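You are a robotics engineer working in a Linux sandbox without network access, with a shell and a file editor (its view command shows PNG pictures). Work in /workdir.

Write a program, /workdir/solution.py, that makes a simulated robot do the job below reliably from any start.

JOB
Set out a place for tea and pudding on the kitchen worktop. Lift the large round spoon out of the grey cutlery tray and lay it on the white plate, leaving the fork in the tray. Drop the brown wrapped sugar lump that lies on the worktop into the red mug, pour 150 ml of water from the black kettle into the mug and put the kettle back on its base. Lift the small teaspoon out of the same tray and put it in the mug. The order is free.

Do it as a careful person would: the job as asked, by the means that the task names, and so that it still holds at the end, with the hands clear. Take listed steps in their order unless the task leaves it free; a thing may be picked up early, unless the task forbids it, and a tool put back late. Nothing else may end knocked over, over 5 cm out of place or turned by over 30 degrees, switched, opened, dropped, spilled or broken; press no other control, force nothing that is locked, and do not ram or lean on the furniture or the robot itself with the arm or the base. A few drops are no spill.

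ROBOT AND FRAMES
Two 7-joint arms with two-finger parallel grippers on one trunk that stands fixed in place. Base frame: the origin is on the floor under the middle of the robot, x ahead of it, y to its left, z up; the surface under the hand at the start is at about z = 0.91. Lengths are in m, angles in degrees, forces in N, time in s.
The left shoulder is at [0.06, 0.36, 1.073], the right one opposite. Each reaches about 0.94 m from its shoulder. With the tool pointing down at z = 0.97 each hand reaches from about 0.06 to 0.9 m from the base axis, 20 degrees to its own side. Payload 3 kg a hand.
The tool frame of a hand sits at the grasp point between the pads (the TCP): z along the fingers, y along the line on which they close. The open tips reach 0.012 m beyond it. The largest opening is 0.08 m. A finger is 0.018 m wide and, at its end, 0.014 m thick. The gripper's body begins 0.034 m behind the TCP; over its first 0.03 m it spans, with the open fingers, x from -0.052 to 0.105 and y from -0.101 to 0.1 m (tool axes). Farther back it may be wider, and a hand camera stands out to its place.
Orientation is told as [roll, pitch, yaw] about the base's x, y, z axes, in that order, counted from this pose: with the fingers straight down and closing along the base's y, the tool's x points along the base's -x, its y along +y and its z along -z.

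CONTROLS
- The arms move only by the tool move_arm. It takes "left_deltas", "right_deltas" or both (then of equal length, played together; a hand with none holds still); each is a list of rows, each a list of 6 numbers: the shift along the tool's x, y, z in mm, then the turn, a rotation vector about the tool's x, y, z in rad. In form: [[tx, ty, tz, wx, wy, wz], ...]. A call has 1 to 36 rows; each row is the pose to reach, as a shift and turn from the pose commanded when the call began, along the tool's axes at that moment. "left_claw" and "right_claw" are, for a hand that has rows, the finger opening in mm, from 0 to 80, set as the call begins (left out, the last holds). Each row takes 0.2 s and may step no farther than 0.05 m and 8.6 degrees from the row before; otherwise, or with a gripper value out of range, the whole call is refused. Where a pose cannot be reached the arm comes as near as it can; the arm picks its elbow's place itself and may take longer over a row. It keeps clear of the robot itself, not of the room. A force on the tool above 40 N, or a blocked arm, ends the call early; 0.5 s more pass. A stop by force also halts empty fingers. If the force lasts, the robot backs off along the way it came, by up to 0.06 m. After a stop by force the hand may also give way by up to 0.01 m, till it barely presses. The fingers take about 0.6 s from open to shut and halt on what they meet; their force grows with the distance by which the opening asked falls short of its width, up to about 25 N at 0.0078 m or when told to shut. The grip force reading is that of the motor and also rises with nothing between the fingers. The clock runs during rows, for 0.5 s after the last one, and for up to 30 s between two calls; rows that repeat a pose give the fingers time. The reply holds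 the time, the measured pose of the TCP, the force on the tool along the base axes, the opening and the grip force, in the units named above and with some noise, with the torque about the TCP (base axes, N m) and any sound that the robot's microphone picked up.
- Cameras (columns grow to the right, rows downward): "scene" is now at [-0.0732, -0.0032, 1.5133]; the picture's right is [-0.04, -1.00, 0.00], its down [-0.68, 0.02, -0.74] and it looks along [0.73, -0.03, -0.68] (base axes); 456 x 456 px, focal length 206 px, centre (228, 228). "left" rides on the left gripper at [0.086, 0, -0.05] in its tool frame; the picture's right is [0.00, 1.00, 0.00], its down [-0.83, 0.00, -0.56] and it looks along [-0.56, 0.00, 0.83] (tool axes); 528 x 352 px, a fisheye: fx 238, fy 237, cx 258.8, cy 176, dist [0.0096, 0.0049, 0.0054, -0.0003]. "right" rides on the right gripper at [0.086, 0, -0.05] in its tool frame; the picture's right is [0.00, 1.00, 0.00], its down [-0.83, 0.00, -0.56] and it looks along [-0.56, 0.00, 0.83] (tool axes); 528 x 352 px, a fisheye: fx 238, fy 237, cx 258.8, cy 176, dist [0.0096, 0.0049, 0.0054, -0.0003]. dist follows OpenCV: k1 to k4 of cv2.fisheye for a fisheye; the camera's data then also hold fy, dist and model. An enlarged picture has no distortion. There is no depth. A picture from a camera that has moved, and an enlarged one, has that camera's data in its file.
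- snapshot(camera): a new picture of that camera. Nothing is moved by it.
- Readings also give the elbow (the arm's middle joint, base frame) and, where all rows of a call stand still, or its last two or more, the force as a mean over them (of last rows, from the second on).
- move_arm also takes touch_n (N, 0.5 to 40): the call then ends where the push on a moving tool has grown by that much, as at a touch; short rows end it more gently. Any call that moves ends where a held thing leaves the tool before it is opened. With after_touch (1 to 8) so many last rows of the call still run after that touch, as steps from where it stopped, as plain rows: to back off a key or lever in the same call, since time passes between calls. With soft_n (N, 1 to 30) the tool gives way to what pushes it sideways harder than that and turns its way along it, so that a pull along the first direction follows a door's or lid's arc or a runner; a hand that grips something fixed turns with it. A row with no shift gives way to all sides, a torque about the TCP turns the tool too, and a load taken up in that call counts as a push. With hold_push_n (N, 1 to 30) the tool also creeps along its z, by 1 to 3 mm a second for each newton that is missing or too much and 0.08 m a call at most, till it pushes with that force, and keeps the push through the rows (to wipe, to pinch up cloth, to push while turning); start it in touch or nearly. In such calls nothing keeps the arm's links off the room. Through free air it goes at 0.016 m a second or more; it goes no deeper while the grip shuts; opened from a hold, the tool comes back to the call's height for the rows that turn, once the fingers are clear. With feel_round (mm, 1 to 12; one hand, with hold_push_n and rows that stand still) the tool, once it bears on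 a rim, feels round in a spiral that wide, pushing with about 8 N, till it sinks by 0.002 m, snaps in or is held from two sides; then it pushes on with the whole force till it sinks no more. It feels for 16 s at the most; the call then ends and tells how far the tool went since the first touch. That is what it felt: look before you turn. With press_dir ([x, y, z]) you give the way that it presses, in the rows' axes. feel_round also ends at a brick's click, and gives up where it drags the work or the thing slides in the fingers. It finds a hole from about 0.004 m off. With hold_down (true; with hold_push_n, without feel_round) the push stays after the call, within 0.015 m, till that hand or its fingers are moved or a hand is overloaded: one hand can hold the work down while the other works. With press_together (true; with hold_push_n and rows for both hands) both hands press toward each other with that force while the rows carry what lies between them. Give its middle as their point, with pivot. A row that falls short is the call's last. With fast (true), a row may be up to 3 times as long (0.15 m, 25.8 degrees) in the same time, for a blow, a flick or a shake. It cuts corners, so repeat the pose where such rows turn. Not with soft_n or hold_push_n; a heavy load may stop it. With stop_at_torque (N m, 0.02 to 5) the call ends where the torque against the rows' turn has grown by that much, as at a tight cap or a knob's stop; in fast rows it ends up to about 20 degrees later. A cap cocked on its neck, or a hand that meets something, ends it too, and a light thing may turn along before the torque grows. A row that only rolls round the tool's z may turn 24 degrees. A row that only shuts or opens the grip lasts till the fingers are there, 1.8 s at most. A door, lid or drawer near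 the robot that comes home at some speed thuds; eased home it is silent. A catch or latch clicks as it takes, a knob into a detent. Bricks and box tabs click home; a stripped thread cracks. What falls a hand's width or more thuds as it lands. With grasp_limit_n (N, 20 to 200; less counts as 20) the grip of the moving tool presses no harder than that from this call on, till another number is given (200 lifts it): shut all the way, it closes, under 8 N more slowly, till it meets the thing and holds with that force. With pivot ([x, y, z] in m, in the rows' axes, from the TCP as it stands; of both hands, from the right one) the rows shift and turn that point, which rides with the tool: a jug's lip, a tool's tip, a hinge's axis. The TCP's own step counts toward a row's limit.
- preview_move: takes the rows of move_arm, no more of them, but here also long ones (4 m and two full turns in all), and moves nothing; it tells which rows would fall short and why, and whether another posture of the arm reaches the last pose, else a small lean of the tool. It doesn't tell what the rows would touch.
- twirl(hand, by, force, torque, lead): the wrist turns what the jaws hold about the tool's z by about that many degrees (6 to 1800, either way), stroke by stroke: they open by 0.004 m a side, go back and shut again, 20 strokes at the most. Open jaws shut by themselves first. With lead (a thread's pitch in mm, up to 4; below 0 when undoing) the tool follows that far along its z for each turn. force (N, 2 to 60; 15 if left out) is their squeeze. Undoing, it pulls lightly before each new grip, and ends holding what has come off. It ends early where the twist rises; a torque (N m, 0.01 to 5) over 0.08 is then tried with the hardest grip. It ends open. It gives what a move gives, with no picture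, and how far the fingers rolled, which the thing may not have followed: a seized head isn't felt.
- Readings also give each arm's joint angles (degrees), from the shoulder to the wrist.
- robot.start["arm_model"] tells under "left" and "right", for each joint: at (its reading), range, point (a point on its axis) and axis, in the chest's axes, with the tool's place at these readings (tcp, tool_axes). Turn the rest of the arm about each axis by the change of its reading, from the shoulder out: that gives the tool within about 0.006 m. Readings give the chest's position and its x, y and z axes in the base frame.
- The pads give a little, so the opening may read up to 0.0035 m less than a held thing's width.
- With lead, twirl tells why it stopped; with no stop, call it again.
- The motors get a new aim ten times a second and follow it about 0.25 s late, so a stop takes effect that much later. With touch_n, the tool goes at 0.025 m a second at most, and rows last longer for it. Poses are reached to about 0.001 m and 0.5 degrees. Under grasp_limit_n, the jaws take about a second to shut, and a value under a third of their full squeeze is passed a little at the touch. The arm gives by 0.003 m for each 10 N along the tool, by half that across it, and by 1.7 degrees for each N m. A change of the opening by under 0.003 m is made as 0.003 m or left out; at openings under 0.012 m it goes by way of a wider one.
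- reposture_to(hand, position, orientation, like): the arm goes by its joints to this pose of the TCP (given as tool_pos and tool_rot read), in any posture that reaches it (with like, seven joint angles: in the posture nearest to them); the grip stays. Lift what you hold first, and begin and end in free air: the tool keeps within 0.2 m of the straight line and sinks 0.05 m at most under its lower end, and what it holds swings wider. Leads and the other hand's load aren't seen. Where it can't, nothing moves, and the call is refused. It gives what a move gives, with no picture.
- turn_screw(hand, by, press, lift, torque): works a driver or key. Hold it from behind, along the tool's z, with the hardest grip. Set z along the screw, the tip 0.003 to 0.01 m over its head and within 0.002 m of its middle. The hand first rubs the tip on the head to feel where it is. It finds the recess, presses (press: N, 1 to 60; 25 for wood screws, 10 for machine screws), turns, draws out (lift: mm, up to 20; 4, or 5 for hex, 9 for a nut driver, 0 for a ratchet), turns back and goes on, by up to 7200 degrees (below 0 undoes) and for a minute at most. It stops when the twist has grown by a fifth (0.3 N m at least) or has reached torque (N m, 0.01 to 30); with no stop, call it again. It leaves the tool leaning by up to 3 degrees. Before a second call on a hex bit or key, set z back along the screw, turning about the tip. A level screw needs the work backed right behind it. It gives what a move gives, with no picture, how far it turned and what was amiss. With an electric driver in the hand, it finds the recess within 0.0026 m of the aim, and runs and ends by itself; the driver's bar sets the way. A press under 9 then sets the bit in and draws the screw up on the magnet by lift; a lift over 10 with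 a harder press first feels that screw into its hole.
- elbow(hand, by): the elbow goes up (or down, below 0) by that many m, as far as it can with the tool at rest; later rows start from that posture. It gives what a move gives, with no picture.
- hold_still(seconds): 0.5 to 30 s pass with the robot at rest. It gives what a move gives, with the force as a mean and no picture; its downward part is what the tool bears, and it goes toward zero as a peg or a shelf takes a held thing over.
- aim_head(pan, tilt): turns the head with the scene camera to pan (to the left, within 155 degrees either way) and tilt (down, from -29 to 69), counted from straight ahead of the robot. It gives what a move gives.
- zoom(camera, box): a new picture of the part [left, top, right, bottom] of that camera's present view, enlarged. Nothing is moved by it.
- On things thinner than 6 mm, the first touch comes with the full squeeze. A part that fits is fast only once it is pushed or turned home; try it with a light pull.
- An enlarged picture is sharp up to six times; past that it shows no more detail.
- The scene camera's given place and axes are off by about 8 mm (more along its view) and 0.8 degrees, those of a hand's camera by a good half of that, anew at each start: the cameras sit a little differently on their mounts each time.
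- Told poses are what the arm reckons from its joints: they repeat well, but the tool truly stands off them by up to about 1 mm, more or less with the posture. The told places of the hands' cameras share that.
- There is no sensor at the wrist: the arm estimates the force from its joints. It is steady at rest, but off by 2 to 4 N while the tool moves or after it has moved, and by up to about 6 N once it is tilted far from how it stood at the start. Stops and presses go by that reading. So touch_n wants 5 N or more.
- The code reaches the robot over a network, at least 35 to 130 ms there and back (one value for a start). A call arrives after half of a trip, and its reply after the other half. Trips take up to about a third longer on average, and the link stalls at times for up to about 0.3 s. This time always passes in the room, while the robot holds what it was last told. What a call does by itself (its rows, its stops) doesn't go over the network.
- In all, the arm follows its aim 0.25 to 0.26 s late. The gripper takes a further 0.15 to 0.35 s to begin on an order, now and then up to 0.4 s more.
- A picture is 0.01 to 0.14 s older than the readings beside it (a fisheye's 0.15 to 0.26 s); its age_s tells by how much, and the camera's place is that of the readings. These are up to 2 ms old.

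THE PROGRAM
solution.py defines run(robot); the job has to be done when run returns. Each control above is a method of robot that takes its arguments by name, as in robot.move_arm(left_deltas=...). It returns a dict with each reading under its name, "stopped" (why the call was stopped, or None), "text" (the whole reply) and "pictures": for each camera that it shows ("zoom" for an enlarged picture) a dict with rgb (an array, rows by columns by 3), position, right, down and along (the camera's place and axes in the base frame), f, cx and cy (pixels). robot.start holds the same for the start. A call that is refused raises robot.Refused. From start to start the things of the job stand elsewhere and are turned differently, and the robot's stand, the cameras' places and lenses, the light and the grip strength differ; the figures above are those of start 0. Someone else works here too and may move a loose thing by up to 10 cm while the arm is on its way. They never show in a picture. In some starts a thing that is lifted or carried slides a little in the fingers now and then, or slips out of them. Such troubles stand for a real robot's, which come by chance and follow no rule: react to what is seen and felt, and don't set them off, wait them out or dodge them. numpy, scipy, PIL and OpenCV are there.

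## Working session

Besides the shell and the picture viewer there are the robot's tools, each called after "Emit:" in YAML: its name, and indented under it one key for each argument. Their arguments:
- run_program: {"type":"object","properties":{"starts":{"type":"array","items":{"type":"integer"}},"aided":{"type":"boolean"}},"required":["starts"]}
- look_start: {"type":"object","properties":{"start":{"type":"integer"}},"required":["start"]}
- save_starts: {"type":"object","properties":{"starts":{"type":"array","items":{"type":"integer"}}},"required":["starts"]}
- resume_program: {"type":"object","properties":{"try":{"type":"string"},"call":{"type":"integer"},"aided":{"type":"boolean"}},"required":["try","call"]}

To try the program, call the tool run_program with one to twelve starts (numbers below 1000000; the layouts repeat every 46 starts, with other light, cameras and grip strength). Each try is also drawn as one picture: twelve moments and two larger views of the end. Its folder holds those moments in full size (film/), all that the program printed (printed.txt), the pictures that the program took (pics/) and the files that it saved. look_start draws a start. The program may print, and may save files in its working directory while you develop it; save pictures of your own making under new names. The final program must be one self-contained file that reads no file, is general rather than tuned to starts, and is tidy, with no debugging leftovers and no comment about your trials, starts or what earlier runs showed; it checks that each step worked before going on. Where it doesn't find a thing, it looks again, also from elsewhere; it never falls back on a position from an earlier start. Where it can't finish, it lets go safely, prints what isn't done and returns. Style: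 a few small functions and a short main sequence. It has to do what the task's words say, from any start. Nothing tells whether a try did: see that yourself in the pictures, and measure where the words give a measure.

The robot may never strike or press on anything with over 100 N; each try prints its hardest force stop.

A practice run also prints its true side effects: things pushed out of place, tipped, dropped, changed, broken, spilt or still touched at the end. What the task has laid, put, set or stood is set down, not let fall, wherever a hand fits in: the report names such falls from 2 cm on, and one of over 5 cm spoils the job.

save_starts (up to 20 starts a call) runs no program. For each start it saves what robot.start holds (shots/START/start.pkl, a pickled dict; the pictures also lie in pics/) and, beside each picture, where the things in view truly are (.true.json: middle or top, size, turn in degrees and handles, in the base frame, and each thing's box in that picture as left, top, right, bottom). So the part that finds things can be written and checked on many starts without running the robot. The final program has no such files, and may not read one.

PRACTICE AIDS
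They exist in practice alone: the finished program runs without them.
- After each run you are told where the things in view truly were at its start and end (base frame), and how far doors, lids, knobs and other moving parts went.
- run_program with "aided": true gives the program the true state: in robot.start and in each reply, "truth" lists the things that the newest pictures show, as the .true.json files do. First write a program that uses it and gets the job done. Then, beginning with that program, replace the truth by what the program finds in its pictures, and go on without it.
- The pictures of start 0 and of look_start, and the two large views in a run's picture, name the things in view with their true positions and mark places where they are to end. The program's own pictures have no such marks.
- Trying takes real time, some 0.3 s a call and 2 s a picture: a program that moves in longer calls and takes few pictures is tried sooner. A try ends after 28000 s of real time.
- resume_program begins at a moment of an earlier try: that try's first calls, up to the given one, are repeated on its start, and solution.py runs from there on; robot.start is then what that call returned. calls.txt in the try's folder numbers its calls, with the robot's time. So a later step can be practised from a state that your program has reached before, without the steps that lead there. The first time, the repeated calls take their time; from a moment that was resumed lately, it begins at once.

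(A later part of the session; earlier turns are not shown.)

```bash
cd /workdir; cat src/a_*.py src/b_*.py
```

```text
import warnings
from collections import namedtuple

import cv2
import numpy as np
from numpy.linalg import inv
from scipy import ndimage
from scipy.interpolate import PchipInterpolator
from scipy.spatial.transform import Rotation

warnings.filterwarnings('ignore', 'Gimbal lock')

RNG = np.random.default_rng(0)
TOP = 0.91                                       # height of the worktop
RIM = 0.092                                      # height of the mug

# Obstacles as boxes (x from, to, y from, to, z from, to, rounding of the upright edges) in the frame of what is named first.
# The room's origin lies under the worktop's back right corner, with x into the wall and y to the left.
BULK = {'room worktop': [(-0.61, 1, -2, 3, 0, TOP, 0)],
        'room walls': [(0, 1, -2, 3, 0, 3, 0), (-3, 1, 1.43, 3, 0, 3, 0)],
        'room cabinet': [(-0.595, 1, -2, 0, 0, 3, 0), (-0.635, 0, -2, -0.035, 0, 3, 0)],
        'room cupboards': [(-0.355, 1, -2, 3, 1.375, 3, 0), (-0.39, 0, 0.47, 0.5, 1.385, 1.62, 0), (-0.39, 0, 0.99, 1.14, 1.385, 1.62, 0)],
        'room tap': [(-0.3, 1, 0.95, 3, 0, 1.25, 0)],
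        'head': [(-0.1, -0.1, 0, 0, 0, 1.65, 0.12)],
        'mug': [(0, 0, 0, 0, -1, 0.092, 0.04), (0.04, 0.072, 0, 0, -1, 0.08, 0.007)],
        'plate': [(0, 0, 0, 0, -1, 0.024, 0.095)],
        'handle': [(0.03, 0.055, 0, 0, 0.09, 0.117, 0.006)],          # the teaspoon's, where it stands out of the mug
        'sugar': [(-0.017, 0.017, -0.011, 0.011, -1, 0.022, 0)],
        'tray': [(-0.113, 0.113, y, y, -1, 0.03, 0.002) for y in (-0.106, 0, 0.106)]
        + [(x, x, -0.106, 0.106, -1, 0.03, 0.002) for x in (-0.113, 0.113)],
        'base': [(0, 0, 0, 0, -1, 0, 0.087)],
        'kettle': [(0, 0, 0, 0, -1, 0.15, 0.075), (0, 0, 0, 0, -1, 0.215, 0.058), (-0.01, -0.01, 0, 0, -1, 0.238, 0.013),
                   (0.054, 0.054, -0.093, -0.093, -1, 0.03, 0.02)],
        'kettle handle': [(0.05, 0.12, 0, 0, -1, 0.205, 0.012)]}

# The gripper as balls (x, y, z, radius) in the tool frame: palm, body, side box, camera, its arm, flange.
GRIPPER = ([(0, y, -0.056, 0.023) for y in np.linspace(-0.08, 0.08, 7)]
           + [(0, y, -0.085, 0.029) for y in np.linspace(-0.075, 0.075, 5)]
           + [(-0.036, 0, -0.055, 0.024), (0.092, 0, -0.063, 0.022), (0.055, 0, -0.078, 0.012), (0, 0, -0.13, 0.048)])


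# Poses of the tool, one array of candidates for each stop, and the loads (points in the tool frame) taken on at some stops.
Path = namedtuple('Path', 'poses cost loads', defaults=(0, {}))


class Failed(Exception):
    """A step did not work."""


def search(score, low, high, count=200, rounds=20, first=1000):
    """Evolves values between low and high toward the highest score. Gives the best values and their score."""
    values = RNG.uniform(low, high, (first, len(low)))
    elite, scores = values[:0], []
    for _ in range(rounds):
        scores = np.concatenate([scores, *map(score, np.array_split(values, len(values) // 400 + 1))])
        order = np.argsort(-scores)[:count // 5]
        elite, scores = np.vstack([elite, values])[order], scores[order]
        a, b, c = elite[RNG.integers(len(elite), size=(3, count))]
        values = np.clip(a + RNG.uniform(0.05, 0.8, (count, 1)) * (b - c), low, high)
    return elite[0], scores[0]


# ---------------------------------------------------------------- poses (4 x 4 matrices, or arrays of them)

def frame(rotation, position):
    shape = np.broadcast_shapes(np.shape(rotation)[:-2], np.shape(position)[:-1])
    pose = np.zeros(shape + (4, 4))
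    pose[..., :3, :3], pose[..., :3, 3], pose[..., 3, 3] = rotation, position, 1
    return pose


def shift(x=0, y=0, z=0):
    return frame(np.eye(3), np.stack(np.broadcast_arrays(x, y, z), -1))


def turn(axis, degrees):
    angles = np.reshape(degrees, (-1, 1)).astype(float)
    return frame(Rotation.from_euler(axis, angles, degrees=True).as_matrix().reshape(np.shape(degrees) + (3, 3)), np.zeros(3))


def tool(heading, lean=0, spin=0):
    """The fingers lean from straight down toward a heading; with spin 0 the camera trails, with 180 it leads."""
    return turn('z', heading) @ turn('y', 180 - np.asarray(lean)) @ turn('z', spin)


def place(pose, points):
    return np.asarray(points) @ np.swapaxes(pose[..., :3, :3], -1, -2) + pose[..., None, :3, 3]


def spot(pose):
    return pose[..., :3, 3]


def heading_of(pose):
    return np.degrees(np.arctan2(pose[..., 1, 0], pose[..., 0, 0]))


def wrap(degrees):
    return (degrees + 180) % 360 - 180


def rotvec(a, b):
    """The turn from pose a to pose b, about the base's axes."""
    change = b[..., :3, :3] @ np.swapaxes(a[..., :3, :3], -1, -2)
    return Rotation.from_matrix(change.reshape(-1, 3, 3)).as_rotvec().reshape(change.shape[:-1])


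def blend(a, b, share):
    part = rotvec(a, b) * share
    change = Rotation.from_rotvec(part.reshape(-1, 3)).as_matrix().reshape(part.shape + (3,))
    return frame(change @ a[..., :3, :3], spot(a) + (spot(b) - spot(a)) * share)


def between(a, b, steps):
    return [blend(a, b, (i + 1) / steps) for i in range(steps)]


# ---------------------------------------------------------------- free space

def beyond(a, b):
    """Signed distance from a corner, from the distances beyond its two faces."""
    return np.sqrt(np.maximum(a, 0) ** 2 + np.maximum(b, 0) ** 2) + np.minimum(np.maximum(a, b), 0)


def distance(poses, points, but=()):
    """From points to the nearest of the obstacles whose poses are known."""
    columns = np.float32(points.reshape(-1, 3).T)
    gaps = [np.ones_like(columns[0])]
    for name, boxes in BULK.items():
        pose = poses.get(name.split()[0])
        if pose is not None and not name.startswith(tuple(but)):
            x, y, z = np.float32(pose[:3, :3].T) @ (columns - np.float32(pose[:3, 3:]))
            for x0, x1, y0, y1, z0, z1, rounding in boxes:
                aside = beyond(np.maximum(x0 - x, x - x1), np.maximum(y0 - y, y - y1))
                gaps.append(beyond(aside - rounding, np.maximum(z0 - z, z - z1)))
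    return np.min(gaps, 0).reshape(points.shape[:-1])


def least_gap(a, b, reach):
    """Between two sets of balls whose radii add up to reach."""
    a, b = np.float32(a), np.float32(b)
    squares = np.einsum('...i,...i', a, a)[..., None] + np.einsum('...i,...i', b, b)[..., None, :] - 2 * a @ np.swapaxes(b, -1, -2)
    return (np.sqrt(np.abs(squares)) - np.float32(reach)).reshape(*a.shape[:-2], -1).min(-1)


def fingers(opening):
    """Points of the fingers at an opening (mm), a little short of their tips so that these may touch what a thing lies on."""
    half = opening / 2000
    return np.array([(x, side * (half + y), z) for side in (-1, 1) for x, y, z in (
        (0, 0.003, 0.002), (-0.005, 0.012, 0.002), (0.005, 0.012, 0.002), (0, 0.024, -0.026))])


# ---------------------------------------------------------------- an arm

class Arm:
    """One arm: its kinematics, a model of its bulk, and moves that are checked against the free space."""

    def __init__(self, robot, hand, poses, readings):
        self.robot, self.hand, self.poses, self.readings = robot, hand, poses, readings
        self.other, self.rest, self.parked = None, self.q, True
        self.load = fingers(80)                  # points of the fingers and of what they hold, in the tool frame
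        self.trail = None                        # the poses passed since the fingers shut
        model, chest = robot.start['arm_model'][hand], np.array(robot.start['chest position'])
        self.at = np.array(model['at'])
        self.low, self.high = np.array(model['range']).T
        self.low[:2] = -80, -58                  # beyond these, the elbow comes too near the trunk
        self.points = p = np.array(model['point']) + chest
        self.axes = np.array(model['axis']) / np.linalg.norm(model['axis'], axis=1)[:, None]
        self.skew = np.cross(np.eye(3), self.axes[:, None])
        self.tcp = frame(Rotation.from_matrix(np.transpose(model['tool_axes'])).as_matrix(), model['tcp'] + chest)
        side = 1 if hand == 'right' else -1
        ahead, across, down = self.axes[4] * side, self.axes[5] * side, self.tcp[:3, 2]
        offset = p[6] - p[5] - down * ((p[6] - p[5]) @ down)
        balls = [(0, p[1] - (0, 0, z), 0.085) for z in (0, 0.12, 0.24)]
        balls += [(2, p[1] + (p[2] - p[1]) * t, 0.06) for t in (0.35, 0.6, 0.8)]
        balls += [(3, p[3] + self.axes[3] * t, 0.058) for t in (-0.055, 0, 0.055)]
        balls += [(4, p[4] - ahead * t + across * u, r) for t, u, r in (
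            (0.33, 0, 0.057), (0.27, 0, 0.057), (0.21, 0, 0.057), (0.15, 0.055, 0.05), (0.08, 0.08, 0.046), (0, 0.075, 0.057))]
        balls += [(5, p[4] + offset * t - down * u, 0.054) for t, u in ((0, 0), (0.5, 0.01), (1, 0.03), (1, -0.025))]
        balls += [(6, place(self.tcp, [ball[:3]])[0], ball[3]) for ball in GRIPPER + [(0, -0.06 * side, -0.125, 0.032)]]
        self.link, self.centres, self.radii = (np.array(column) for column in zip(*balls))

    def read(self, name):
        return np.array(self.readings[f'{self.hand}_{name}'])

    @property
    def q(self):
        return self.read('joint angles')

    @property
    def pose(self):
        rotation = Rotation.from_euler('xyz', self.read('tool_rot'), degrees=True).as_matrix()
        return frame(rotation, self.read('tool_pos')) @ tool(0)

    # kinematics, for any array of postures

    def links(self, q):
        angle = np.radians(q - self.at)[..., None, None]
        rotation = np.eye(3) + np.sin(angle) * self.skew + (1 - np.cos(angle)) * (self.skew @ self.skew)
        links = frame(rotation, self.points - (rotation @ self.points[..., None])[..., 0])
        for i in range(1, 7):
            links[..., i, :, :] = links[..., i - 1, :, :] @ links[..., i, :, :]
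        return links

    def forward(self, q):
        return self.links(q)[..., 6, :, :] @ self.tcp

    def balls(self, q):
        links = self.links(q)
        return np.concatenate([place(links[..., i, :, :], self.centres[self.link == i]) for i in range(7)], -2)

    def solve(self, pose, q, rounds):
        """Damped least-motion steps toward the pose, as the arm itself takes them. Gives the posture and its miss."""
        for _ in range(rounds):
            links = self.links(q)
            now = links[..., 6, :, :] @ self.tcp
            axes = (links[..., :3, :3] @ self.axes[..., None])[..., 0]
            points = (links[..., :3, :3] @ self.points[..., None])[..., 0] + spot(links)
            miss = np.concatenate([spot(pose) - spot(now), 0.3 * rotvec(now, pose)], -1)
            jacobian = np.concatenate([np.cross(axes, spot(now)[..., None, :] - points), 0.3 * axes], -1)
            square = np.swapaxes(jacobian, -1, -2) @ jacobian + 4e-4 * np.eye(6)
            step = np.degrees(jacobian @ np.linalg.solve(square, miss[..., None]))[..., 0]
            q = np.clip(q + step / np.maximum(1, np.abs(step).max(-1, keepdims=True) / 20), self.low, self.high)
        return q, np.linalg.norm(miss, axis=-1)

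    def clearance(self, q, load, but=()):
        """The least gaps of the arm (to the room, the things, the parked other arm and its own upper part) and of its load."""
        balls = self.balls(q)
        moving, far, near = np.sum(self.link < 2), np.sum(self.link < 6), np.sum(self.link < 4)
        room = (distance(self.poses, balls[..., moving:, :], but) - self.radii[moving:]).min(-1)
        other = least_gap(balls, self.other.balls(self.other.rest), self.radii[:, None] + self.other.radii)
        own = least_gap(balls[..., far:, :], balls[..., :near, :], self.radii[far:, None] + self.radii[:near])
        return np.minimum(room, np.minimum(other - 0.045, own - 0.02)), distance(self.poses, place(self.forward(q), load), but).min(-1)

    def rate(self, path, q, but, leeway):
        """Plays candidate paths through. The merit grows with clearance and joint slack, and is below 0 where they fail."""
        ease, fault, travel, load = [], 0, 0, self.load
        for i, pose in enumerate(path.poses):
            last, (q, miss), load = q, self.solve(pose, q, 4), path.loads.get(i, load)
            slack = np.minimum(q - self.low, self.high - q - (0, 0, 0, 3, 0, 0, 0)).min(-1) / 1000
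            margins = np.stack([*self.clearance(q, load, but), slack], -1)
            ease.append(np.minimum(margins, (0.04, 0.02, 0.02)))
            fault = np.maximum.reduce(np.broadcast_arrays(fault, 0.004 - margins.min(-1), miss - 0.002))
            travel = travel + np.linalg.norm(q - last, axis=-1)
        merit = 1 + 5 * (np.min(ease, 0) + np.mean(ease, 0) / 2).sum(-1) - path.cost - travel * 1e-4 - 50 * fault
        return np.where(fault > leeway, -fault, merit)

    def plan(self, path, bounds=(), onward=False, but=(), effort=1):
        """Searches a family of paths, begun in any elbow-up posture or onward from the present one.
        Gives the merit, the path's values and its first posture."""
        postures = [self.q] * 2 if onward else [(-60, -40, -110, 30, -155, -20, -200), (130, 70, 110, 160, 155, 120, 110)]
        low, high = np.hstack([np.reshape(bounds, (-1, 2)).T, postures])

        def score(values):
            candidates = path(*values.T[:-7])
            q = values[:, -7:]
            if not onward:
                q[:] = self.solve(candidates.poses[0], q, 16)[0]
            return self.rate(candidates, q, but, 0.004 * onward) - np.linalg.norm(q - self.q, axis=1) * 2.5e-4

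        found, merit = search(score, low, high, 100, int(7 * effort), int(400 * effort))
        return merit, found[:-7], found[-7:]

    # moves

    def note(self, reply):
        self.readings.update(reply)
        return reply['stopped']

    def move(self, *poses, step=0.03, swing=6, rest=0, **options):
        """Straight moves through the poses, in rows no longer than step (m) and swing (degrees). Tells of a stop."""
        rows = [self.pose]
        for pose in poses:
            size = max(np.linalg.norm(spot(pose) - spot(rows[-1])) / step, np.degrees(np.linalg.norm(rotvec(rows[-1], pose))) / swing)
            rows += between(rows[-1], pose, max(1, int(np.ceil(size))))
        rows = rows[1:] + rows[-1:] * rest
        for part in np.array_split(rows, -(-len(rows) // 36)):
            start = self.pose
            local = inv(start) @ part
            options[f'{self.hand}_deltas'] = np.hstack([1000 * spot(local), rotvec(np.eye(4), local)]).tolist()
            stopped = self.note(self.robot.move_arm(**options))
            if self.trail is not None:
                self.trail += [start, *part[:np.linalg.norm(part - self.pose, axis=(1, 2)).argmin()]]
            if stopped:
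                return stopped

    def go(self, *poses, **options):
        stopped = self.move(*poses, **options)
        if stopped:
            raise Failed(stopped)

    def touch(self, pose):
        """Feels its way to a pose, and eases off where it meets something. Tells whether it did."""
        stopped = self.move(pose, step=0.0015, swing=1, touch_n=6)
        if stopped:
< truncated lines 296-318 >
...          index = np.linalg.norm(postures[:, None] - tips, axis=2).argmin(1)
            return [tree[i] for i in index], tips[index]

        if shortest and free(*ends, 0.035):
            return [goal]
        trees = [[(end,)] for end in ends]
        for count, room in enumerate(np.linspace(0.035, 0.012, 200)):
            tree, aims = trees[count % 2], RNG.uniform(low, high, (30, 7))
            ways, tips = nearest(tree, aims)
            steps = tips + (aims - tips) * RNG.uniform(8, 45, (30, 1)) / np.linalg.norm(aims - tips, axis=1, keepdims=True)
            steps = np.clip(steps, self.low, self.high)
            grown = np.flatnonzero(free(tips, steps, room))
            tree += [(*ways[i], steps[i]) for i in grown]
            others, tips = nearest(trees[1 - count % 2], steps)
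            for i in sorted(grown, key=lambda i: np.linalg.norm(steps[i] - tips[i]))[:3]:
                if free(steps[i], tips[i], room):
                    way, stops = np.array([*ways[i], steps[i], *others[i][::-1]])[::(-1) ** count], []
                    while len(way) > 1:
                        way = way[max(1, np.flatnonzero(free(way[0], way, room) & shortest).max(initial=0)):]
                        stops.append(way[0])
                    return stops
        raise Failed(f'the {self.hand} arm finds no free way')

    def travel(self, goal):
        """Goes to a posture by the joints, in legs short enough for the arm to keep to the planned line."""
        self.other.park()
        self.parked = False
        for attempt in range(5):
            try:
                for stop in self.route(goal, attempt < 2):
                    for q in np.linspace(self.q, stop, 2 + int(np.abs(stop - self.q).max() // (30 if attempt else 70)))[1:]:
                        pose = self.forward(q) @ tool(0)
                        angles = Rotation.from_matrix(pose[:3, :3]).as_euler('xyz', degrees=True)
                        stopped = self.note(self.robot.reposture_to(hand=self.hand, position=spot(pose).tolist(),
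                                                                    orientation=angles.tolist(), like=q.tolist()))
                        if stopped:
                            raise Failed(stopped)
                return
            except self.robot.Refused:
                continue
        raise Failed(f'the {self.hand} arm refuses its way')

    def park(self):
        if not self.parked:
            self.travel(self.rest)
            self.parked = True

    def clear_out(self):
        """Draws back from the cupboards, and goes to rest beside the trunk, out of the other arm's way and the head's view."""
        self.go(shift(*self.poses['room'][:3, :2] @ (-0.07, 0.025)) @ self.pose, step=0.02)
        side = 1 if self.hand == 'left' else -1
        _, _, rest = self.plan(lambda x, y, z, heading: Path([shift(x, side * y, z) @ tool(heading)], (x - y + 0.5) / 4),
                               [(0.25, 0.4), (0.25, 0.55), (1.2, 1.3), (-40, 40)])
        self.travel(rest)
        self.rest, self.parked = rest, True


# ---------------------------------------------------------------- shapes: points with outward normals

def joined(*shapes):
    return tuple(np.concatenate(parts) for parts in zip(*shapes))


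def moved(pose, shape):
    return place(pose, shape[0]), shape[1] @ pose[:3, :3].T


def edge(a, b, normal, count=8):
    share = (np.arange(count)[:, None] + 0.5) / count
    return np.array(a) + np.subtract(b, a) * share, np.tile(np.array(normal, float), (count, 1))


def ring(radius, z, side=1):
    normals = turn('z', np.arange(0, 360, 8))[:, :3, 0]
    return normals * radius + (0, 0, z), normals * side


def oblong(x, y, z):
    sides = joined(edge((x, -y, z), (x, y, z), (1, 0, 0)), edge((-x, y, z), (x, y, z), (0, 1, 0)))
    return joined(sides, moved(turn('z', 180), sides))


def curve(knots, spacing=2.5):
    """A smooth line through (x, z) knots given in mm, with its outside on the right."""
    way = np.cumsum(np.linalg.norm(np.diff(knots, axis=0, prepend=knots[:1]), axis=1))
    line, steps = PchipInterpolator(way, knots), np.arange(0, way[-1], spacing)
    (x, z), (dx, dz) = line(steps).T / 1000, line(steps, 1).T
    return np.stack([x, 0 * x, z], -1), np.stack([dz, 0 * x, -dx], -1) / np.hypot(dx, dz)[:, None]


def lathe(x, profile):
    outline = curve(profile)
    return joined(*[moved(shift(x / 1000) @ pose, outline) for pose in turn('z', np.arange(0, 360, 4))])


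def tube(radius, knots):
    line, across = curve(knots)
    normals = [np.cos(angle) * across + (0, np.sin(angle), 0) for angle in np.radians(np.arange(0, 360, 4))]
    return joined(*[(line + radius / 1000 * normal, normal) for normal in normals])


def cutlery(end, neck, head):
    """The outline of a piece of cutlery that lies along x, from the places (m) of its handle's end and neck, and its head."""
    sides = [edge((end, side * 0.0056, 0), (neck, side * 0.0037, 0), (0, side, 0), 10) for side in (-1, 1)]
    return moved(shift(z=0.004), joined(head, *sides, edge((end, -0.004, 0), (end, 0.004, 0), (-1, 0, 0), 6)))


def bowl(middle, length, width):
    around, radii = turn('z', np.arange(-150, 151, 12))[:, :3, 0], np.array([length / 2, width / 2, 1])
    return around * radii + (middle, 0, 0), around / radii / np.linalg.norm(around / radii, axis=1)[:, None]


TINES = joined(*[edge((a, side * b, 0), (c, side * d, 0), (x, side * y, 0), 4) for side in (-1, 1) for a, b, c, d, x, y in (
    (0.031, 0.004, 0.044, 0.0113, -0.5, 0.87), (0.045, 0.0115, 0.085, 0.0108, 0, 1), (0.059, 0, 0.059, 0.009, 1, 0))])

JUG = joined(lathe(0, [(74.3, 20), (71.9, 75), (68.5, 136), (61, 166), (52.3, 189), (41.4, 203.4)]),
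             lathe(0, [(40.7, 205.8), (42.7, 207.8), (40, 210.3), (30, 212.9), (17, 215.2), (0, 217.9)]))
KNOB = lathe(-10, [(4.9, 219), (4.9, 223.9), (10.2, 227.7), (11.9, 231.2), (8, 235.4), (0, 236.2)])
HANDLE = tube(10.8, [(52, 193.7), (80, 193), (98.3, 187), (109.8, 173), (112, 156), (117.7, 90), (114.7, 66.5), (102, 52), (80, 40)])

# How a thing looks: the feature that is higher inside its outline than outside, the shape, whether that is a
# solid's surface or a fixed outline, how far (m) to both sides it is read, and the least score that counts as seen.
Model = namedtuple('Model', 'feature shape solid depth least')
MODELS = {
    'pads': Model('dark', joined(*[edge((0.009, side * 0.048, -0.0052), end, normal) for side in (-1, 1) for end, normal in (
        ((0.009, side * 0.048, 0.011), (0, side, 0)), ((-0.009, side * 0.048, -0.0052), (0, 0, -1)))]), False, 0.002, 0.6),
    'room': Model('dark', joined(edge((0, 0.01, TOP), (0, 0.75, TOP), (1, 0, 0), 40),
                                 edge((-0.58, 0, TOP), (-0.02, 0, TOP), (0, -1, 0), 40),
                                 edge((-0.61, 0.01, TOP - 0.03), (-0.61, 0.9, TOP - 0.03), (-1, 0, -1), 20)), False, 0.008, 0.2),
    'tray': Model('light', oblong(0.115, 0.1075, 0.03), False, 0.008, 0.4),
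    'plate': Model('light', ring(0.094, 0.021), False, 0.006, 0.55),
    'mug': Model('red', joined(ring(0.0356, RIM, -1), ring(0.0397, RIM), *[
        edge((0.047, side * 0.006, 0.07), (0.075, side * 0.006, 0.06), (0, side, 0)) for side in (-1, 1)]), False, 0.003, 0.38),
    'mug body': Model('red', lathe(0, [(30, 0), (39, 4), (39, 50), (39, 90)]), True, 0.012, 0.3),
    'mug inside': Model('light', ring(0.0356, RIM), False, 0.003, 0.4),
    'sugar': Model('brown', oblong(0.017, 0.011, 0.009), False, 0.005, 0.45),
    'spoon': Model('colour', cutlery(-0.094, 0.035, bowl(0.0655, 0.061, 0.037)), False, 0.003, 0.68),
    'teaspoon': Model('colour', cutlery(-0.0635, 0.025, bowl(0.046, 0.042, 0.025)), False, 0.003, 0.74),
    'fork': Model('colour', cutlery(-0.094, 0.031, TINES), False, 0.003, 0.68),
    'kettle': Model('colour', joined(JUG, KNOB, HANDLE), True, 0.002, 0.5),
    'kettle body': Model('dark', JUG, True, 0.006, 0.3),
}


# ---------------------------------------------------------------- pictures

class Picture:
    """A picture with its camera, and the colour features that tell the things apart."""

    def __init__(self, data, correction=np.eye(4)):
        axes = Rotation.from_matrix(np.transpose([data['right'], data['down'], data['along']])).as_matrix()
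        self.camera = frame(axes, data['position']) @ correction
        self.focus, self.centre = np.float32([data['f'], data.get('fy', data['f'])]), np.float32([data['cx'], data['cy']])
        self.dist = np.float32([*data['dist'][::-1], 1]) if data.get('model') == 'fisheye' else None
        self.rgb = cv2.GaussianBlur(np.float32(data['rgb']), (0, 0), 0.7)
        r, g, b = np.moveaxis(np.log(self.rgb + 12), -1, 0)
        red, yellow = (tint - np.median(tint[g < 5]) for tint in (r - g, g - b))
        brown = np.clip(12 * np.minimum(red - 0.06, yellow), 0, 2) * (ndimage.maximum_filter(red, 7) < 0.6)
        self.features = {'light': 2 * g, 'dark': -3 * g, 'red': np.clip(4 * red - 0.8, 0, 2), 'brown': brown,
                         'colour': np.stack([3 * g, 12 * (r - b), 12 * (g - b)], -1)}

    def project(self, points):
        x, y, z = np.tensordot(np.float32(self.camera[:3, :3]), np.float32(points - spot(self.camera)), (0, -1))
        aside = np.sqrt(x * x + y * y) + 1e-9
        angle = np.arctan2(aside, z)
        radius = np.tan(np.minimum(angle, 1.5)) if self.dist is None else angle * np.polyval(self.dist, angle ** 2)
        return np.stack([centre + focus * radius / aside * way for centre, focus, way in zip(self.centre, self.focus, (x, y))], -1)

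    def sample(self, image, points):
        """The image's values at a table of points of the room; NaN out of view."""
        return cv2.remap(image, self.project(points), None, cv2.INTER_LINEAR, borderValue=(np.nan,) * 4)

    def detail(self, blur):
        colour = self.features['colour'] * np.float32([1, 0.5, 0.5])
        return cv2.GaussianBlur(colour, (0, 0), blur) - cv2.GaussianBlur(colour, (0, 0), 5 + 2.5 * blur)

    def hide(self, feature, points):
        cv2.fillPoly(self.features[feature], [np.int32(self.project(points))], (np.nan,) * 3)

    def outline(self, model, pose):
        """A model's outline; for a solid, the points at which the camera's rays graze it."""
        points, normals = model.shape
        if not model.solid:
            return points, normals
        rays = points - spot(inv(pose) @ self.camera)
        away = np.linalg.norm(rays, axis=1)
        grazing = np.flatnonzero(np.abs((rays * normals).sum(1)) < 0.035 * away)
        pixels = self.project(place(pose, points[grazing]))
        kept = grazing[np.unique(pixels // (np.ptp(pixels, axis=0).max() / 90), axis=0, return_index=True)[1]]
        return points[kept], normals[kept] * away[kept, None] * 1000 / self.focus[0]

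    def skin(self, model, pose):
        """Evenly spread points of a solid's near side, with a fringe round its outline."""
        edge, outward = self.outline(model, pose)
        points = np.vstack([model.shape[0], edge + 0.002 * outward, edge + 0.004 * outward])
        points = points[np.argsort(np.linalg.norm(points - spot(inv(pose) @ self.camera), axis=1))]
        return points[np.unique(self.project(place(pose, points)) // 3, axis=0, return_index=True)[1]]

    def contrast(self, feature, outline, poses, depth):
        """For each pose of an outline, how clearly (up to 1) the feature drops across it."""
        points, normals = outline
        offsets = np.array([1, 0.4, 0.15])[:, None, None] * depth * normals
        inner, outer = (self.sample(self.features[feature], place(poses, (points + side * offsets).reshape(-1, 3))) for side in (-1, 1))
        step = inner - outer if inner.ndim == 2 else np.sqrt((inner - outer) ** 2 @ np.float32([1, 1, 1]))
        return np.nan_to_num(step / (0.7 + np.abs(step))).mean(1)


def varied(values):
    """Poses from rows of a shift along x, y, z (m) and turns about z, y, x (degrees)."""
    return frame(Rotation.from_euler('ZYX', values[:, 3:], degrees=True).as_matrix(), values[:, :3])


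def adjust(score, pose, reach, about=np.eye(4), first=600, rounds=22):
    """The pose within reach (as for varied, about a point of the thing) that scores best, and its score."""
    reach = np.pad(np.array(reach, float), (0, 6 - len(reach)))
    values, merit = search(lambda values: score(pose @ about @ varied(values) @ inv(about)), -reach, reach, 150, rounds, first)
    return pose @ about @ varied(values[None])[0] @ inv(about), merit


def fit(pictures, name, pose, reach, depth=None, **options):
    """Adjusts a model's pose until its outline matches the pictures."""
    model = MODELS[name]
    outlines = [picture.outline(model, pose) for picture in pictures]

    def score(poses):
        return np.mean([picture.contrast(model.feature, outline, poses, depth or model.depth)
                        for picture, outline in zip(pictures, outlines)], 0)

    return adjust(score, pose, reach, **options)


def best(findings):
    return max(findings, key=lambda found: found[1])


def scan(picture, name, pose, reach, step):
    """Tries a flat outline at every step within reach (x, y) of a pose and at every turn, on a view from above.
    Gives the pose whose outline runs best along the picture's edges, and a score that is 1 at best."""
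    model = MODELS[name]
    points, normals = model.shape
    margin = int(np.linalg.norm(points[:, :2], axis=1).max() / step) + 2
    nx, ny = (int(side / step) for side in reach)
    x, y = np.mgrid[-nx - margin:nx + margin + 1, -ny - margin:ny + margin + 1] * step
    plan = picture.sample(picture.features[model.feature], place(pose, np.stack([x, y, 0 * x + np.median(points[:, 2])], -1)))
    slope = sum(unit * ndimage.gaussian_filter(np.atleast_3d(plan), (1, 1, 0), order) for unit, order in ((1, (1, 0, 0)), (1j, (0, 1, 0))))
    power = plan.ndim - 1                        # the slopes of a colour are squared, since their sign tells nothing
    field = np.nan_to_num((-slope) ** power).sum(-1)
    field = np.complex64(field / (np.abs(field) + 0.1 ** power))
    found = []
    for angle in np.linspace(0, 360, 4 * margin, endpoint=False):
        spots, across = moved(turn('z', angle), model.shape)
        cells, weights = np.int32(np.round(spots[:, :2] / step)) + margin, np.complex64((across @ (1, -1j, 0)) ** power)
        scores = sum(field[i:i + 2 * nx + 1, j:j + 2 * ny + 1] * weight for (i, j), weight in zip(cells, weights)).real / len(cells)
        i, j = np.unravel_index(scores.argmax(), scores.shape)
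        found.append((scores[i, j], (i - nx) * step, (j - ny) * step, angle))
    merit, x, y, angle = max(found)
    return pose @ shift(x, y) @ turn('z', angle), merit


def correction(data, name, pose, reach):
    """How a camera truly sits on its mount, from where it shows a model whose pose is known."""
    picture = Picture(data)
    seen, _ = fit([picture], name, pose, reach, about=inv(pose) @ picture.camera, first=4000)
    return inv(picture.camera) @ pose @ inv(seen) @ picture.camera
```

```bash
cd /workdir; sed -n 290,322p src/a_motion.py; cat src/c_*.py
```

```text
            raise Failed(stopped)

    def touch(self, pose):
        """Feels its way to a pose, and eases off where it meets something. Tells whether it did."""
        stopped = self.move(pose, step=0.0015, swing=1, touch_n=6)
        if stopped:
            self.go(shift(z=0.0008) @ self.pose)
        return bool(stopped)

    def grip(self, opening):
        """Sets the fingers (mm) and gives the width that they reach (m)."""
        self.note(self.robot.move_arm(**{f'{self.hand}_deltas': [[0] * 6] * 3, f'{self.hand}_claw': float(opening)}))
        self.load, self.trail = fingers(opening), None if opening else []
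        return self.read('width')

    def route(self, goal, shortest):
        """Postures that lead to the goal with room to spare: a tree of ways grows from each end until the two meet."""
        ends = np.array([self.q, goal])
        gaps = np.minimum(*self.clearance(ends, self.load)) - 0.006
        low, high = np.maximum(ends.min(0) - 70, self.low + 8), np.minimum(ends.max(0) + 70, self.high - 8)

        def free(a, b, room):
            q = np.linspace(a, b, 4 + int(np.abs(b - a).max() / 3), axis=-2)
            wanted = np.minimum(room, (gaps + np.linalg.norm(q[..., None, :] - ends, axis=-1) * 8e-4).min(-1))
            return (np.minimum(*self.clearance(q, self.load)) > wanted).all(-1)

        def nearest(tree, postures):
            tips = np.array([way[-1] for way in tree])
            index = np.linalg.norm(postures[:, None] - tips, axis=2).argmin(1)
            return [tree[i] for i in index], tips[index]

        if shortest and free(*ends, 0.035):
            return [goal]


# ---------------------------------------------------------------- the kitchen as the robot knows it

CAMERA = shift(0.086, 0, -0.05) @ turn('y', -26)         # a hand's camera in the tool frame; z is the middle of its free view
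SEAT = 0.926                                             # height of the kettle's underside on its base
LEVELS = dict.fromkeys(('spoon', 'teaspoon'), (0.913, 0.921, 0.93, 0.94))


def apart(a, b):
    return np.linalg.norm((spot(a) - spot(b))[..., :2], axis=-1)


def viewing(point, heading, lean, spin, away):
    """The tool's pose at which its camera looks at a point."""
    return shift(*point) @ tool(heading, lean, spin) @ shift(z=-away) @ inv(CAMERA)


def locate(picture, name, point, reach):
    """Where a close picture shows a thing near a point, and how clearly."""
    pose, score = best(scan(picture, name, shift(*point[:2], z), (reach, reach), 0.0015) for z in LEVELS.get(name, [TOP]))
    if name == 'spoon' and MODELS[name].least < score < scan(picture, 'fork', pose, (0.01, 0.01), 0.0015)[1]:
        picture.hide('colour', place(pose @ shift(0.06), ring(0.035, 0)[0]))
        return locate(picture, name, point, reach)
    rise = 0.004 * (name in LEVELS)
    return fit([picture], name, shift(z=rise) @ pose, (0.003, 0.003, 1.25 * rise, 5))[0], score


def locate_kettle(pictures, points):
    """Where pictures show the standing kettle near one of the points, and how clearly."""
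    rough = [fit(pictures, 'kettle body', shift(x, y, SEAT), (0.12, 0.12), depth=0.012)[0] for x, y, _ in points]
    body, _ = best(fit(pictures, 'kettle body', pose, (0.025, 0.025), first=100) for pose in rough)
    turned = body @ turn('z', np.arange(0, 360, 10))
    pose, _ = best(fit(pictures, 'kettle', pose, (0.01, 0.01, 0, 5), first=150, rounds=5) for pose in turned)
    return fit(pictures, 'kettle', pose, (0.005, 0.005, 0, 6))


class Kitchen:
    """Keeps the poses of the room and the things up to date from pictures, and picks the arm for a move."""

    def __init__(self, robot):
        self.robot, self.readings, self.poses = robot, dict(robot.start), {'head': np.eye(4)}
        self.volume = 0                          # of the water in the mug (ml)
        left, right = self.arms = [Arm(robot, hand, self.poses, self.readings) for hand in ('left', 'right')]
        left.other, right.other = right, left
        self.corrections = {'scene': np.eye(4)}
        for arm in self.arms:
            self.corrections[arm.hand] = correction(robot.start['pictures'][arm.hand], 'pads', arm.pose, (0.012, 0.012, 0.014, 1.5))

    def get_ready(self):
        """Finds the room, sends the arms to rest and sets the head's camera true. Tells whether it has."""
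        hands = [self.photo(arm.hand) for arm in self.arms]
        room, _ = fit([self.photo('scene')], 'room', shift(1), (0.4, 0.8, 0, 70), depth=0.066, first=20000)
        room, _ = fit(hands, 'room', room, (0.07, 0.07, 0, 4), depth=0.03)
        self.poses['room'], score = fit(hands, 'room', room, (0.015, 0.015, 0, 1.5))
        if score < MODELS['room'].least:
            raise Failed('the worktop is not seen')
        for arm in self.arms:
            arm.clear_out()
        self.corrections['scene'] = correction(self.snapshot('scene'), 'room', self.poses['room'], (0, 0, 0, 2, 2, 2))
        return True

    def snapshot(self, camera):
        self.readings.update(self.robot.hold_still(seconds=0.5))
        return self.robot.snapshot(camera=camera)['pictures'][camera]

    def photo(self, camera, points=None):
        """A picture taken at rest; with points, enlarged to the part that shows them."""
        picture = Picture(self.snapshot(camera), self.corrections[camera])
        if points is None:
            return picture
        pixels, size = picture.project(points), picture.rgb.shape[1::-1]
        box = np.clip([pixels.min(0) - 8, pixels.max(0) + 8], [(0, 0), (30, 30)], [np.subtract(size, 30), size])
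        return Picture(self.robot.zoom(camera=camera, box=box.ravel().astype(int).tolist())['pictures']['zoom'], self.corrections[camera])

    def park(self):
        for arm in self.arms:
            arm.park()

    def survey(self):
        """Parks the arms and finds the things roughly, with the head. A closer measure is kept as long as it agrees."""
        self.park()
        room = self.poses['room']
        picture = self.photo('scene', place(room, [(x, y, z) for x in (-0.61, 0) for y in (0, 0.85) for z in (TOP, TOP + 0.2)]))
        middle, reach = room @ shift(-0.3, 0.45, TOP), (0.3, 0.45)
        found = {name: scan(picture, name, middle, reach, 0.0025) for name in ('plate', 'tray', 'sugar')}
        found['mug'] = scan(picture, 'mug inside', fit([picture], 'mug body', middle, reach, first=6000)[0], (0.08, 0.08), 0.003)
        if 'kettle' not in self.poses:
            found['kettle'] = locate_kettle([picture], place(room, [(x, y, 0) for x in (-0.45, -0.21) for y in (0.15, 0.35, 0.55, 0.75)]))
        for name, (pose, score) in found.items():
            if score > MODELS[name].least and (name not in self.poses or apart(pose, self.poses[name]) > 0.025):
                self.poses[name] = pose

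    def sees(self, picture, name, near=None, reach=0.13):
        """Measures a thing in a close picture, near a point or its last place. Tells whether it is there."""
        pose, score = locate(picture, name, spot(self.poses[name]) if near is None else near, reach)
        if score > MODELS[name].least:
            self.poses[name] = pose
        return score > MODELS[name].least

    def stays(self, picture, name):
        """Tells whether a thing is still in its place. It may be partly hidden, and glare may wash the sugar's colour out."""
        if name == 'mug' and spot(picture.camera)[2] < TOP + RIM + 0.06:
            return fit([picture], 'mug body', self.poses[name], (0.005, 0.005), 0.005)[1] > 0.37
        here, anywhere = (locate(picture, name, spot(self.poses[name]), reach)[1] for reach in (0.009, 0.12))
        return here > max(0.15, anywhere - 0.15) or name == 'sugar' and anywhere < MODELS[name].least

    def choose(self, task, path, bounds, but=(), effort=2, busy=None):
        """Plans a family of paths for both arms, or onward for the busy one, and tries harder while the best is poor.
        Gives its values, its first posture and its arm."""
        plans = []
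        for more in (1, 2, 4):
            plans += [(arm, *arm.plan(path, bounds, arm is busy, but, effort * more)) for arm in ([busy] if busy else self.arms)]
            arm, merit, values, q = best(plans)
            if merit > 1.2:
                break
        if merit < 0:
            raise Failed(f'no arm can {task}')
        return values, q, arm

    def view(self, point, headings=(-180, 180), leans=(0, 30), aways=(0.2, 0.26), wish=0):
        """Brings a hand's camera before a point, looking as nearly along the wished heading as it can. Gives its picture."""
        ahead = heading_of(self.poses['room'])

        def path(heading, lean, spin, away):
            return Path([viewing(point, ahead + heading, lean, spin, away)], lean / 500 + np.abs(heading - wish) * (wish != 0) / 200)

        _, q, arm = self.choose('get a view', path, [headings, leans, (-180, 180), aways], effort=0.6)
        arm.travel(q)
        return self.photo(arm.hand)

    def find(self, name, hint=None):
        """Looks closely at where a thing (or the one that hints at it) was last seen, then all over the worktop. Gives the picture."""
        known = [spot(self.poses[thing]) for thing in (name, hint) if thing in self.poses]
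        sweep = place(self.poses['room'], [(x, y, TOP) for x in (-0.49, -0.3) for y in (0.14, 0.38, 0.62)])
        for point in [*known, *sweep]:
            try:
                picture = self.view(point + (0, 0, 0.07 * (name == 'mug')))
            except Failed:
                continue
            if self.sees(picture, name, point, 0.15):
                if hint in self.poses:
                    self.sees(picture, hint, reach=0.022)
                return picture
        raise Failed(f'the {name} is nowhere to be seen')
```

```bash
cd /workdir; cat src/d_*.py
```

```text
# ---------------------------------------------------------------- taking and bringing

BOW = [(-0.12, 0.12), (-0.12, 0.12)]                     # how far a carry may stray from the straight line


def hop(start, goal, bow):
    """Poses that lead from the start to the goal along a bowed line."""
    return [shift(*np.multiply(bow, np.sin(np.pi * share))) @ blend(start, goal, share) for share in np.linspace(0, 1, 8)]


def on_tips(lean):
    """The tool's pose over a point that its fingertips just touch."""
    return shift(z=0.0114 * np.cos(np.radians(lean)) + 0.009 * np.abs(np.sin(np.radians(lean)))) @ tool(0, lean)


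# How to handle a thing. grasp(*values) gives the tool's pose in the thing's frame and a cost; delivery(start, grasp, *values)
# gives the way to a stop with a view of the target, the rest of the way and a cost. Each has the bounds of its values.
Handling = namedtuple('Handling', 'name target opening widths hull grasp grasp_bounds delivery delivery_bounds')


def carrying(how, start, grasp, values):
    way, rest, cost = how.delivery(start, grasp, *values)
    detour = sum(np.linalg.norm(spot(b) - spot(a), axis=-1) for a, b in zip(way, way[1:])) - apart(way[0], way[-1])
    hull = place(inv(grasp), how.hull)
    loads = {0: np.concatenate([hull, np.broadcast_to(fingers(0), hull.shape[:-2] + fingers(0).shape)], -2), len(way): fingers(0)}
    return Path(way + rest + [rest[-1] @ shift(z=-0.1)], cost + detour / 2, loads)


def passable(kitchen, how):
    """What is no obstacle to the handling of a thing: itself, and the plate if it lies there."""
    poses = kitchen.poses
    return [how.name] + ['plate'] * int('plate' in poses and apart(poses['plate'], poses[how.name]) < 0.085)


def take(kitchen, how):
    """Grips a thing in a way that lets the same arm deliver it. Gives that arm and the tool's pose in the thing's frame."""
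    def path(*values):
        grasp, cost = how.grasp(*values[:len(how.grasp_bounds)])
        start = kitchen.poses[how.name] @ grasp
        onward = carrying(how, start, grasp, values[len(how.grasp_bounds):])
        loads = {0: fingers(how.opening), **{stop + 3: load for stop, load in onward.loads.items()}}
        return Path([start @ shift(z=-0.1), start @ shift(z=-0.035), start] + onward.poses, cost + onward.cost, loads)

    values, q, arm = kitchen.choose(f'handle the {how.name}', path, how.grasp_bounds + how.delivery_bounds, passable(kitchen, how))
    *approach, start = path(*values).poses[:3]
    arm.travel(q)
    arm.grip(how.opening)
    for pose in approach:
        arm.go(pose, step=0.015)
        if not kitchen.stays(kitchen.photo(arm.hand), how.name):
            raise Failed(f'the {how.name} has been moved')
    arm.touch(start)
    if not how.widths[0] < arm.grip(0) < how.widths[1]:
        raise Failed(f'the fingers missed the {how.name}')
    return arm, inv(kitchen.poses[how.name]) @ arm.pose


def bring(kitchen, how, arm, grasp):
    """Carries the held thing until the target is seen where the plan expects it. Gives the rest of the way."""
    for _ in range(4):
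        values, *_ = kitchen.choose(f'carry the {how.name} on', lambda *values: carrying(how, arm.pose, grasp, values),
                                    how.delivery_bounds, passable(kitchen, how), 1, arm)
        way, rest, _ = how.delivery(arm.pose, grasp, *values)
        arm.go(*way, step=0.02)
        if arm.read('width') < how.widths[0]:
            raise Failed(f'the {how.name} has slipped out')
        picture = kitchen.photo(arm.hand)
        if how.target is None or kitchen.stays(picture, how.target):
            return rest
        if not kitchen.sees(picture, how.target):
            break
    raise Failed(f'the {how.target} has been moved')


def release(arm, opening, back=0.1):
    arm.grip(opening)
    arm.go(arm.pose @ shift(z=-back), step=0.012)


# ---------------------------------------------------------------- sugar and spoons

def drop_sugar(kitchen):
    def grasp(heading, lean, ahead):
        askew = (heading + 45) % 90 - 45
        pose = turn('z', heading) @ shift(ahead, 0, 0.001) @ on_tips(lean)
        return pose, (askew / 70) ** 2 + (lean / 80) ** 2 + 12 * np.abs(ahead)

    def delivery(start, grasp, heading, lean, *bow):
        over = shift(*spot(kitchen.poses['mug'])) @ shift(z=RIM + 0.018) @ tool(heading, lean)
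        return hop(shift(z=0.035) @ start, over @ shift(z=-0.06), bow), [over], 0

    how = Handling('sugar', 'mug', 60, (0.008, 0.042), np.array([(0, 0, 0.008)]),
                   grasp, [(-180, 180), (-32, 32), (-0.016, 0.016)], delivery, [(-180, 180), (-20, 10), *BOW, (0, 0.06)])
    kitchen.find('sugar')
    arm, held = take(kitchen, how)
    arm.go(*bring(kitchen, how, arm, held), step=0.015)
    release(arm, 45)
    del kitchen.poses['sugar']


def sugar_in_mug(kitchen):
    """Looks into the mug, and tells whether a part of its inside is browner than the rest."""
    picture = kitchen.find('mug')
    mouth = np.array([ring(radius, RIM)[0] for radius in np.arange(0.002, 0.029, 0.002)])
    r, g, _ = np.moveaxis(picture.sample(picture.rgb + 1, place(kitchen.poses['mug'], mouth)), -1, 0)
    most, usual = np.nanpercentile(np.log(r / g), (97, 50))
    log('brown', most - usual)
    return most - usual > 0.075


def free_handle(kitchen, name, along):
    """Where a spoon's handle lies too near a wall for a finger to go between, the shut fingertips draw it away."""
    handle = kitchen.poses[name] @ shift(along)
    right, left = distance(kitchen.poses, place(handle, [(0, -0.002, 0.01), (0, 0.002, 0.01)]), ['room worktop', 'plate'])
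    if min(right, left) > 0.026 or abs(left - right) < 0.002:
        return

    def path(flip, aside):
        down = handle @ shift(0, aside * np.sign(left - right)) @ tool(90 * np.sign(flip)) @ shift(z=-0.012)
        drawn = shift(*handle[:3, 1] * np.sign(left - right) * (0.035 - min(right, left))) @ down
        return Path([shift(z=0.05) @ down, down, drawn, shift(z=0.05) @ drawn], 10 * aside, {0: fingers(0)})

    values, q, arm = kitchen.choose(f'free the {name}', path, [(-1, 1), (0, 0.007)])
    _, down, drawn, above = path(*values).poses
    arm.travel(q)
    arm.grip(0)
    arm.touch(shift(z=-0.004) @ down)
    arm.go(shift(*spot(drawn) - spot(down)) @ arm.pose, step=0.003, hold_push_n=4)
    arm.go(above)
    arm.grip(28)
    kitchen.find(name, 'tray')


def lay_spoon(kitchen):
    """Carries the spoon low and lengthwise, so that it spans the gap between the tray and the plate."""
    def grasp(along, aside, lean, flip):
        pose = shift(along, aside, -0.006) @ on_tips(lean) @ turn('z', 180 * (flip > 0))
        return pose, (lean / 40) ** 2 + 8 * np.abs(along - 0.015) + 15 * np.abs(aside)

    def delivery(start, grasp, heading, *bow):
        laid = shift(*spot(kitchen.poses['plate'])) @ turn('z', heading) @ shift(-0.012, 0, 0.016) @ turn('y', 4) @ grasp
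        lifted, course = shift(z=0.041) @ start, spot(laid) - spot(start)
        turning = between(lifted, frame(laid[..., :3, :3], spot(lifted)), 4)
        askew = np.sin(np.radians(heading) - np.arctan2(course[..., 1], course[..., 0]))
        return [lifted, *turning[:-1], *hop(turning[-1], shift(z=0.033) @ laid, bow)], [shift(z=0.016) @ laid], 0.2 * askew ** 2

    how = Handling('spoon', 'plate', 36, (0.002, 0.016), np.array([(x, 0, 0.006) for x in np.linspace(-0.094, 0.096, 9)]),
                   grasp, [(-0.06, 0.022), (-0.01, 0.01), (-10, 10), (-1, 1)], delivery, [(-180, 180), *BOW])
    kitchen.find('spoon', 'tray')
    free_handle(kitchen, 'spoon', 0)
    arm, held = take(kitchen, how)
    arm.go(*bring(kitchen, how, arm, held), step=0.01)
    arm.touch(shift(z=-0.02) @ arm.pose)
    release(arm, 36)


def spoon_on_plate(kitchen):
    picture = kitchen.find('plate')
    spoon, score = locate(picture, 'spoon', spot(kitchen.poses['plate']), 0.04)
    log('on plate', score, apart(spoon, kitchen.poses['plate']))
    return score > 0.55 and apart(spoon, kitchen.poses['plate']) < 0.037


def stand_teaspoon(kitchen):
    """Stands the teaspoon in the mug, with its handle away from where the fingers pinch the rim."""
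    poses = kitchen.poses

    def grasp(along, aside, lean):
        return shift(along, aside, -0.006) @ on_tips(lean) @ turn('z', 180), 8 * np.abs(along + 0.042) + 15 * np.abs(aside) - lean / 200

    def delivery(start, grasp, heading, pitch, *bow):
        mug = shift(*spot(poses['mug'])) @ turn('z', heading)

        def tip_at(ahead, height, pitch):
            return mug @ shift(ahead, 0, height) @ turn('y', pitch) @ shift(-0.067) @ grasp

        rest = [tip_at(0.03, RIM + 0.03, 45), tip_at(0.005, RIM + 0.02, pitch), tip_at(0.01, 0.06, pitch), tip_at(0.015, 0.022, pitch)]
        crowding = np.maximum(0.05 - apart(mug @ shift(-0.037), poses.get('pinch', np.eye(4))), 0)
        return hop(shift(z=0.045) @ start, tip_at(0.075, RIM + 0.05, 15), bow), rest, 8 * crowding

    how = Handling('teaspoon', 'mug', 28, (0.002, 0.016), np.array([(x, 0, 0.006) for x in np.linspace(-0.063, 0.067, 7)]),
                   grasp, [(-0.054, -0.03), (-0.007, 0.007), (0, 25)], delivery, [(-180, 180), (70, 85), *BOW, (0, 0.06)])
    kitchen.find('teaspoon', 'tray')
    free_handle(kitchen, 'teaspoon', -0.04)
    arm, held = take(kitchen, how)
    arm.go(*bring(kitchen, how, arm, held), step=0.012, swing=4)
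    arm.touch(shift(z=-0.012) @ arm.pose)
    release(arm, 28)


def teaspoon_in_mug(kitchen):
    """Looks at the mug from above, and tells whether the teaspoon's handle hides a part of the rim, which is red or glares."""
    picture, mug = kitchen.find('mug'), kitchen.poses['mug']
    rim = place(mug @ turn('z', np.arange(0, 360, 2)), [(radius, 0, RIM) for radius in (0.036, 0.0375, 0.039)])
    red, light = picture.sample(picture.features['red'], rim).max(1), picture.sample(picture.rgb, rim)[..., 0].max(1)
    shown = ndimage.uniform_filter1d(red / np.median(red) + np.maximum(light / np.median(light) - 1.2, 0), 6, mode='wrap')
    log('rim', shown.min(), np.median(red), shown.argmin() * 2)
    if shown.min() < 0.1:
        kitchen.poses['handle'] = mug @ turn('z', 2 * shown.argmin())
        return True


# ---------------------------------------------------------------- the mug

def move_mug(kitchen):
    """Pinches the mug by its rim and carries it, just clear of the worktop and unturned, to its goal."""
    poses = kitchen.poses

    def grasp(azimuth, lean, flip):
        pose = turn('z', azimuth) @ shift(0.037, 0, RIM - 0.008) @ tool(90 * np.sign(flip), lean)
        hand = np.array(GRIPPER + [(0, y, -0.015, 0.015) for y in (-0.025, 0.025)])
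        gaps = distance(riding, place(poses['mug'] @ pose, hand[:, :3])) - hand[:, 3]
        return pose, (lean / 80) ** 2 + 60 * np.maximum(0.012 - gaps.min(-1), 0)

    def delivery(start, grasp, heading, short, *bow):
        down = frame(poses['mug'][:3, :3], spot(shift(*spot(poses['goal'])) @ turn('z', heading) @ shift(short))) @ grasp
        return hop(shift(z=0.006) @ start, shift(z=0.006) @ down, bow), [down], 2 * short + (short / 0.06) ** 2

    hull = np.concatenate([ring(0.025, 0.012)[0][::5], [(0.072, 0, 0.03)]])
    how = Handling('mug', None, 30, (0.001, 0.012), hull,
                   grasp, [(45, 315), (-55, 55), (-1, 1)], delivery, [(-180, 180), (0, 0.034), *BOW])
    riding = {'handle': poses.pop('handle', None)}
    arm, held = take(kitchen, how)
    poses.setdefault('home', poses['mug'])
    arm.touch(shift(z=-0.002) @ bring(kitchen, how, arm, held)[0])
    poses['mug'], poses['pinch'] = arm.pose @ inv(held), arm.pose
    release(arm, 30)


def mug_at_goal(kitchen):
    teaspoon_in_mug(kitchen)
    return apart(kitchen.poses['mug'], kitchen.poses.get('goal', np.eye(4))) < 0.04


def fetch_mug(kitchen):
    """Brings the mug to a free place near the front of the worktop, between the two arms."""
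    poses = kitchen.poses
    kitchen.find('mug')
    x, y = np.mgrid[-0.55:-0.38:0.005, 0.1:0.4:0.005].reshape(2, -1)
    places = frame(poses['mug'][:3, :3], spot(poses['room'] @ shift(x, y, TOP)))
    free = distance(poses, place(places, [(0, 0, 0.01), (0.04, 0, 0.01)]), ['room worktop', 'mug', 'handle']).min(1)
    poses['goal'] = places[np.argmax(5 * np.minimum(free, 0.07) - np.hypot(x + 0.5, y - 0.3))]
    if apart(poses['mug'], poses['goal']) > 0.04:
        move_mug(kitchen)
        if not mug_at_goal(kitchen):
            raise Failed('the mug has not come along')


def return_mug(kitchen):
    poses = kitchen.poses
    teaspoon_in_mug(kitchen)
    poses['goal'] = poses.get('home', poses['mug'])
    if apart(poses['mug'], poses['goal']) > 0.02:
        move_mug(kitchen)
```

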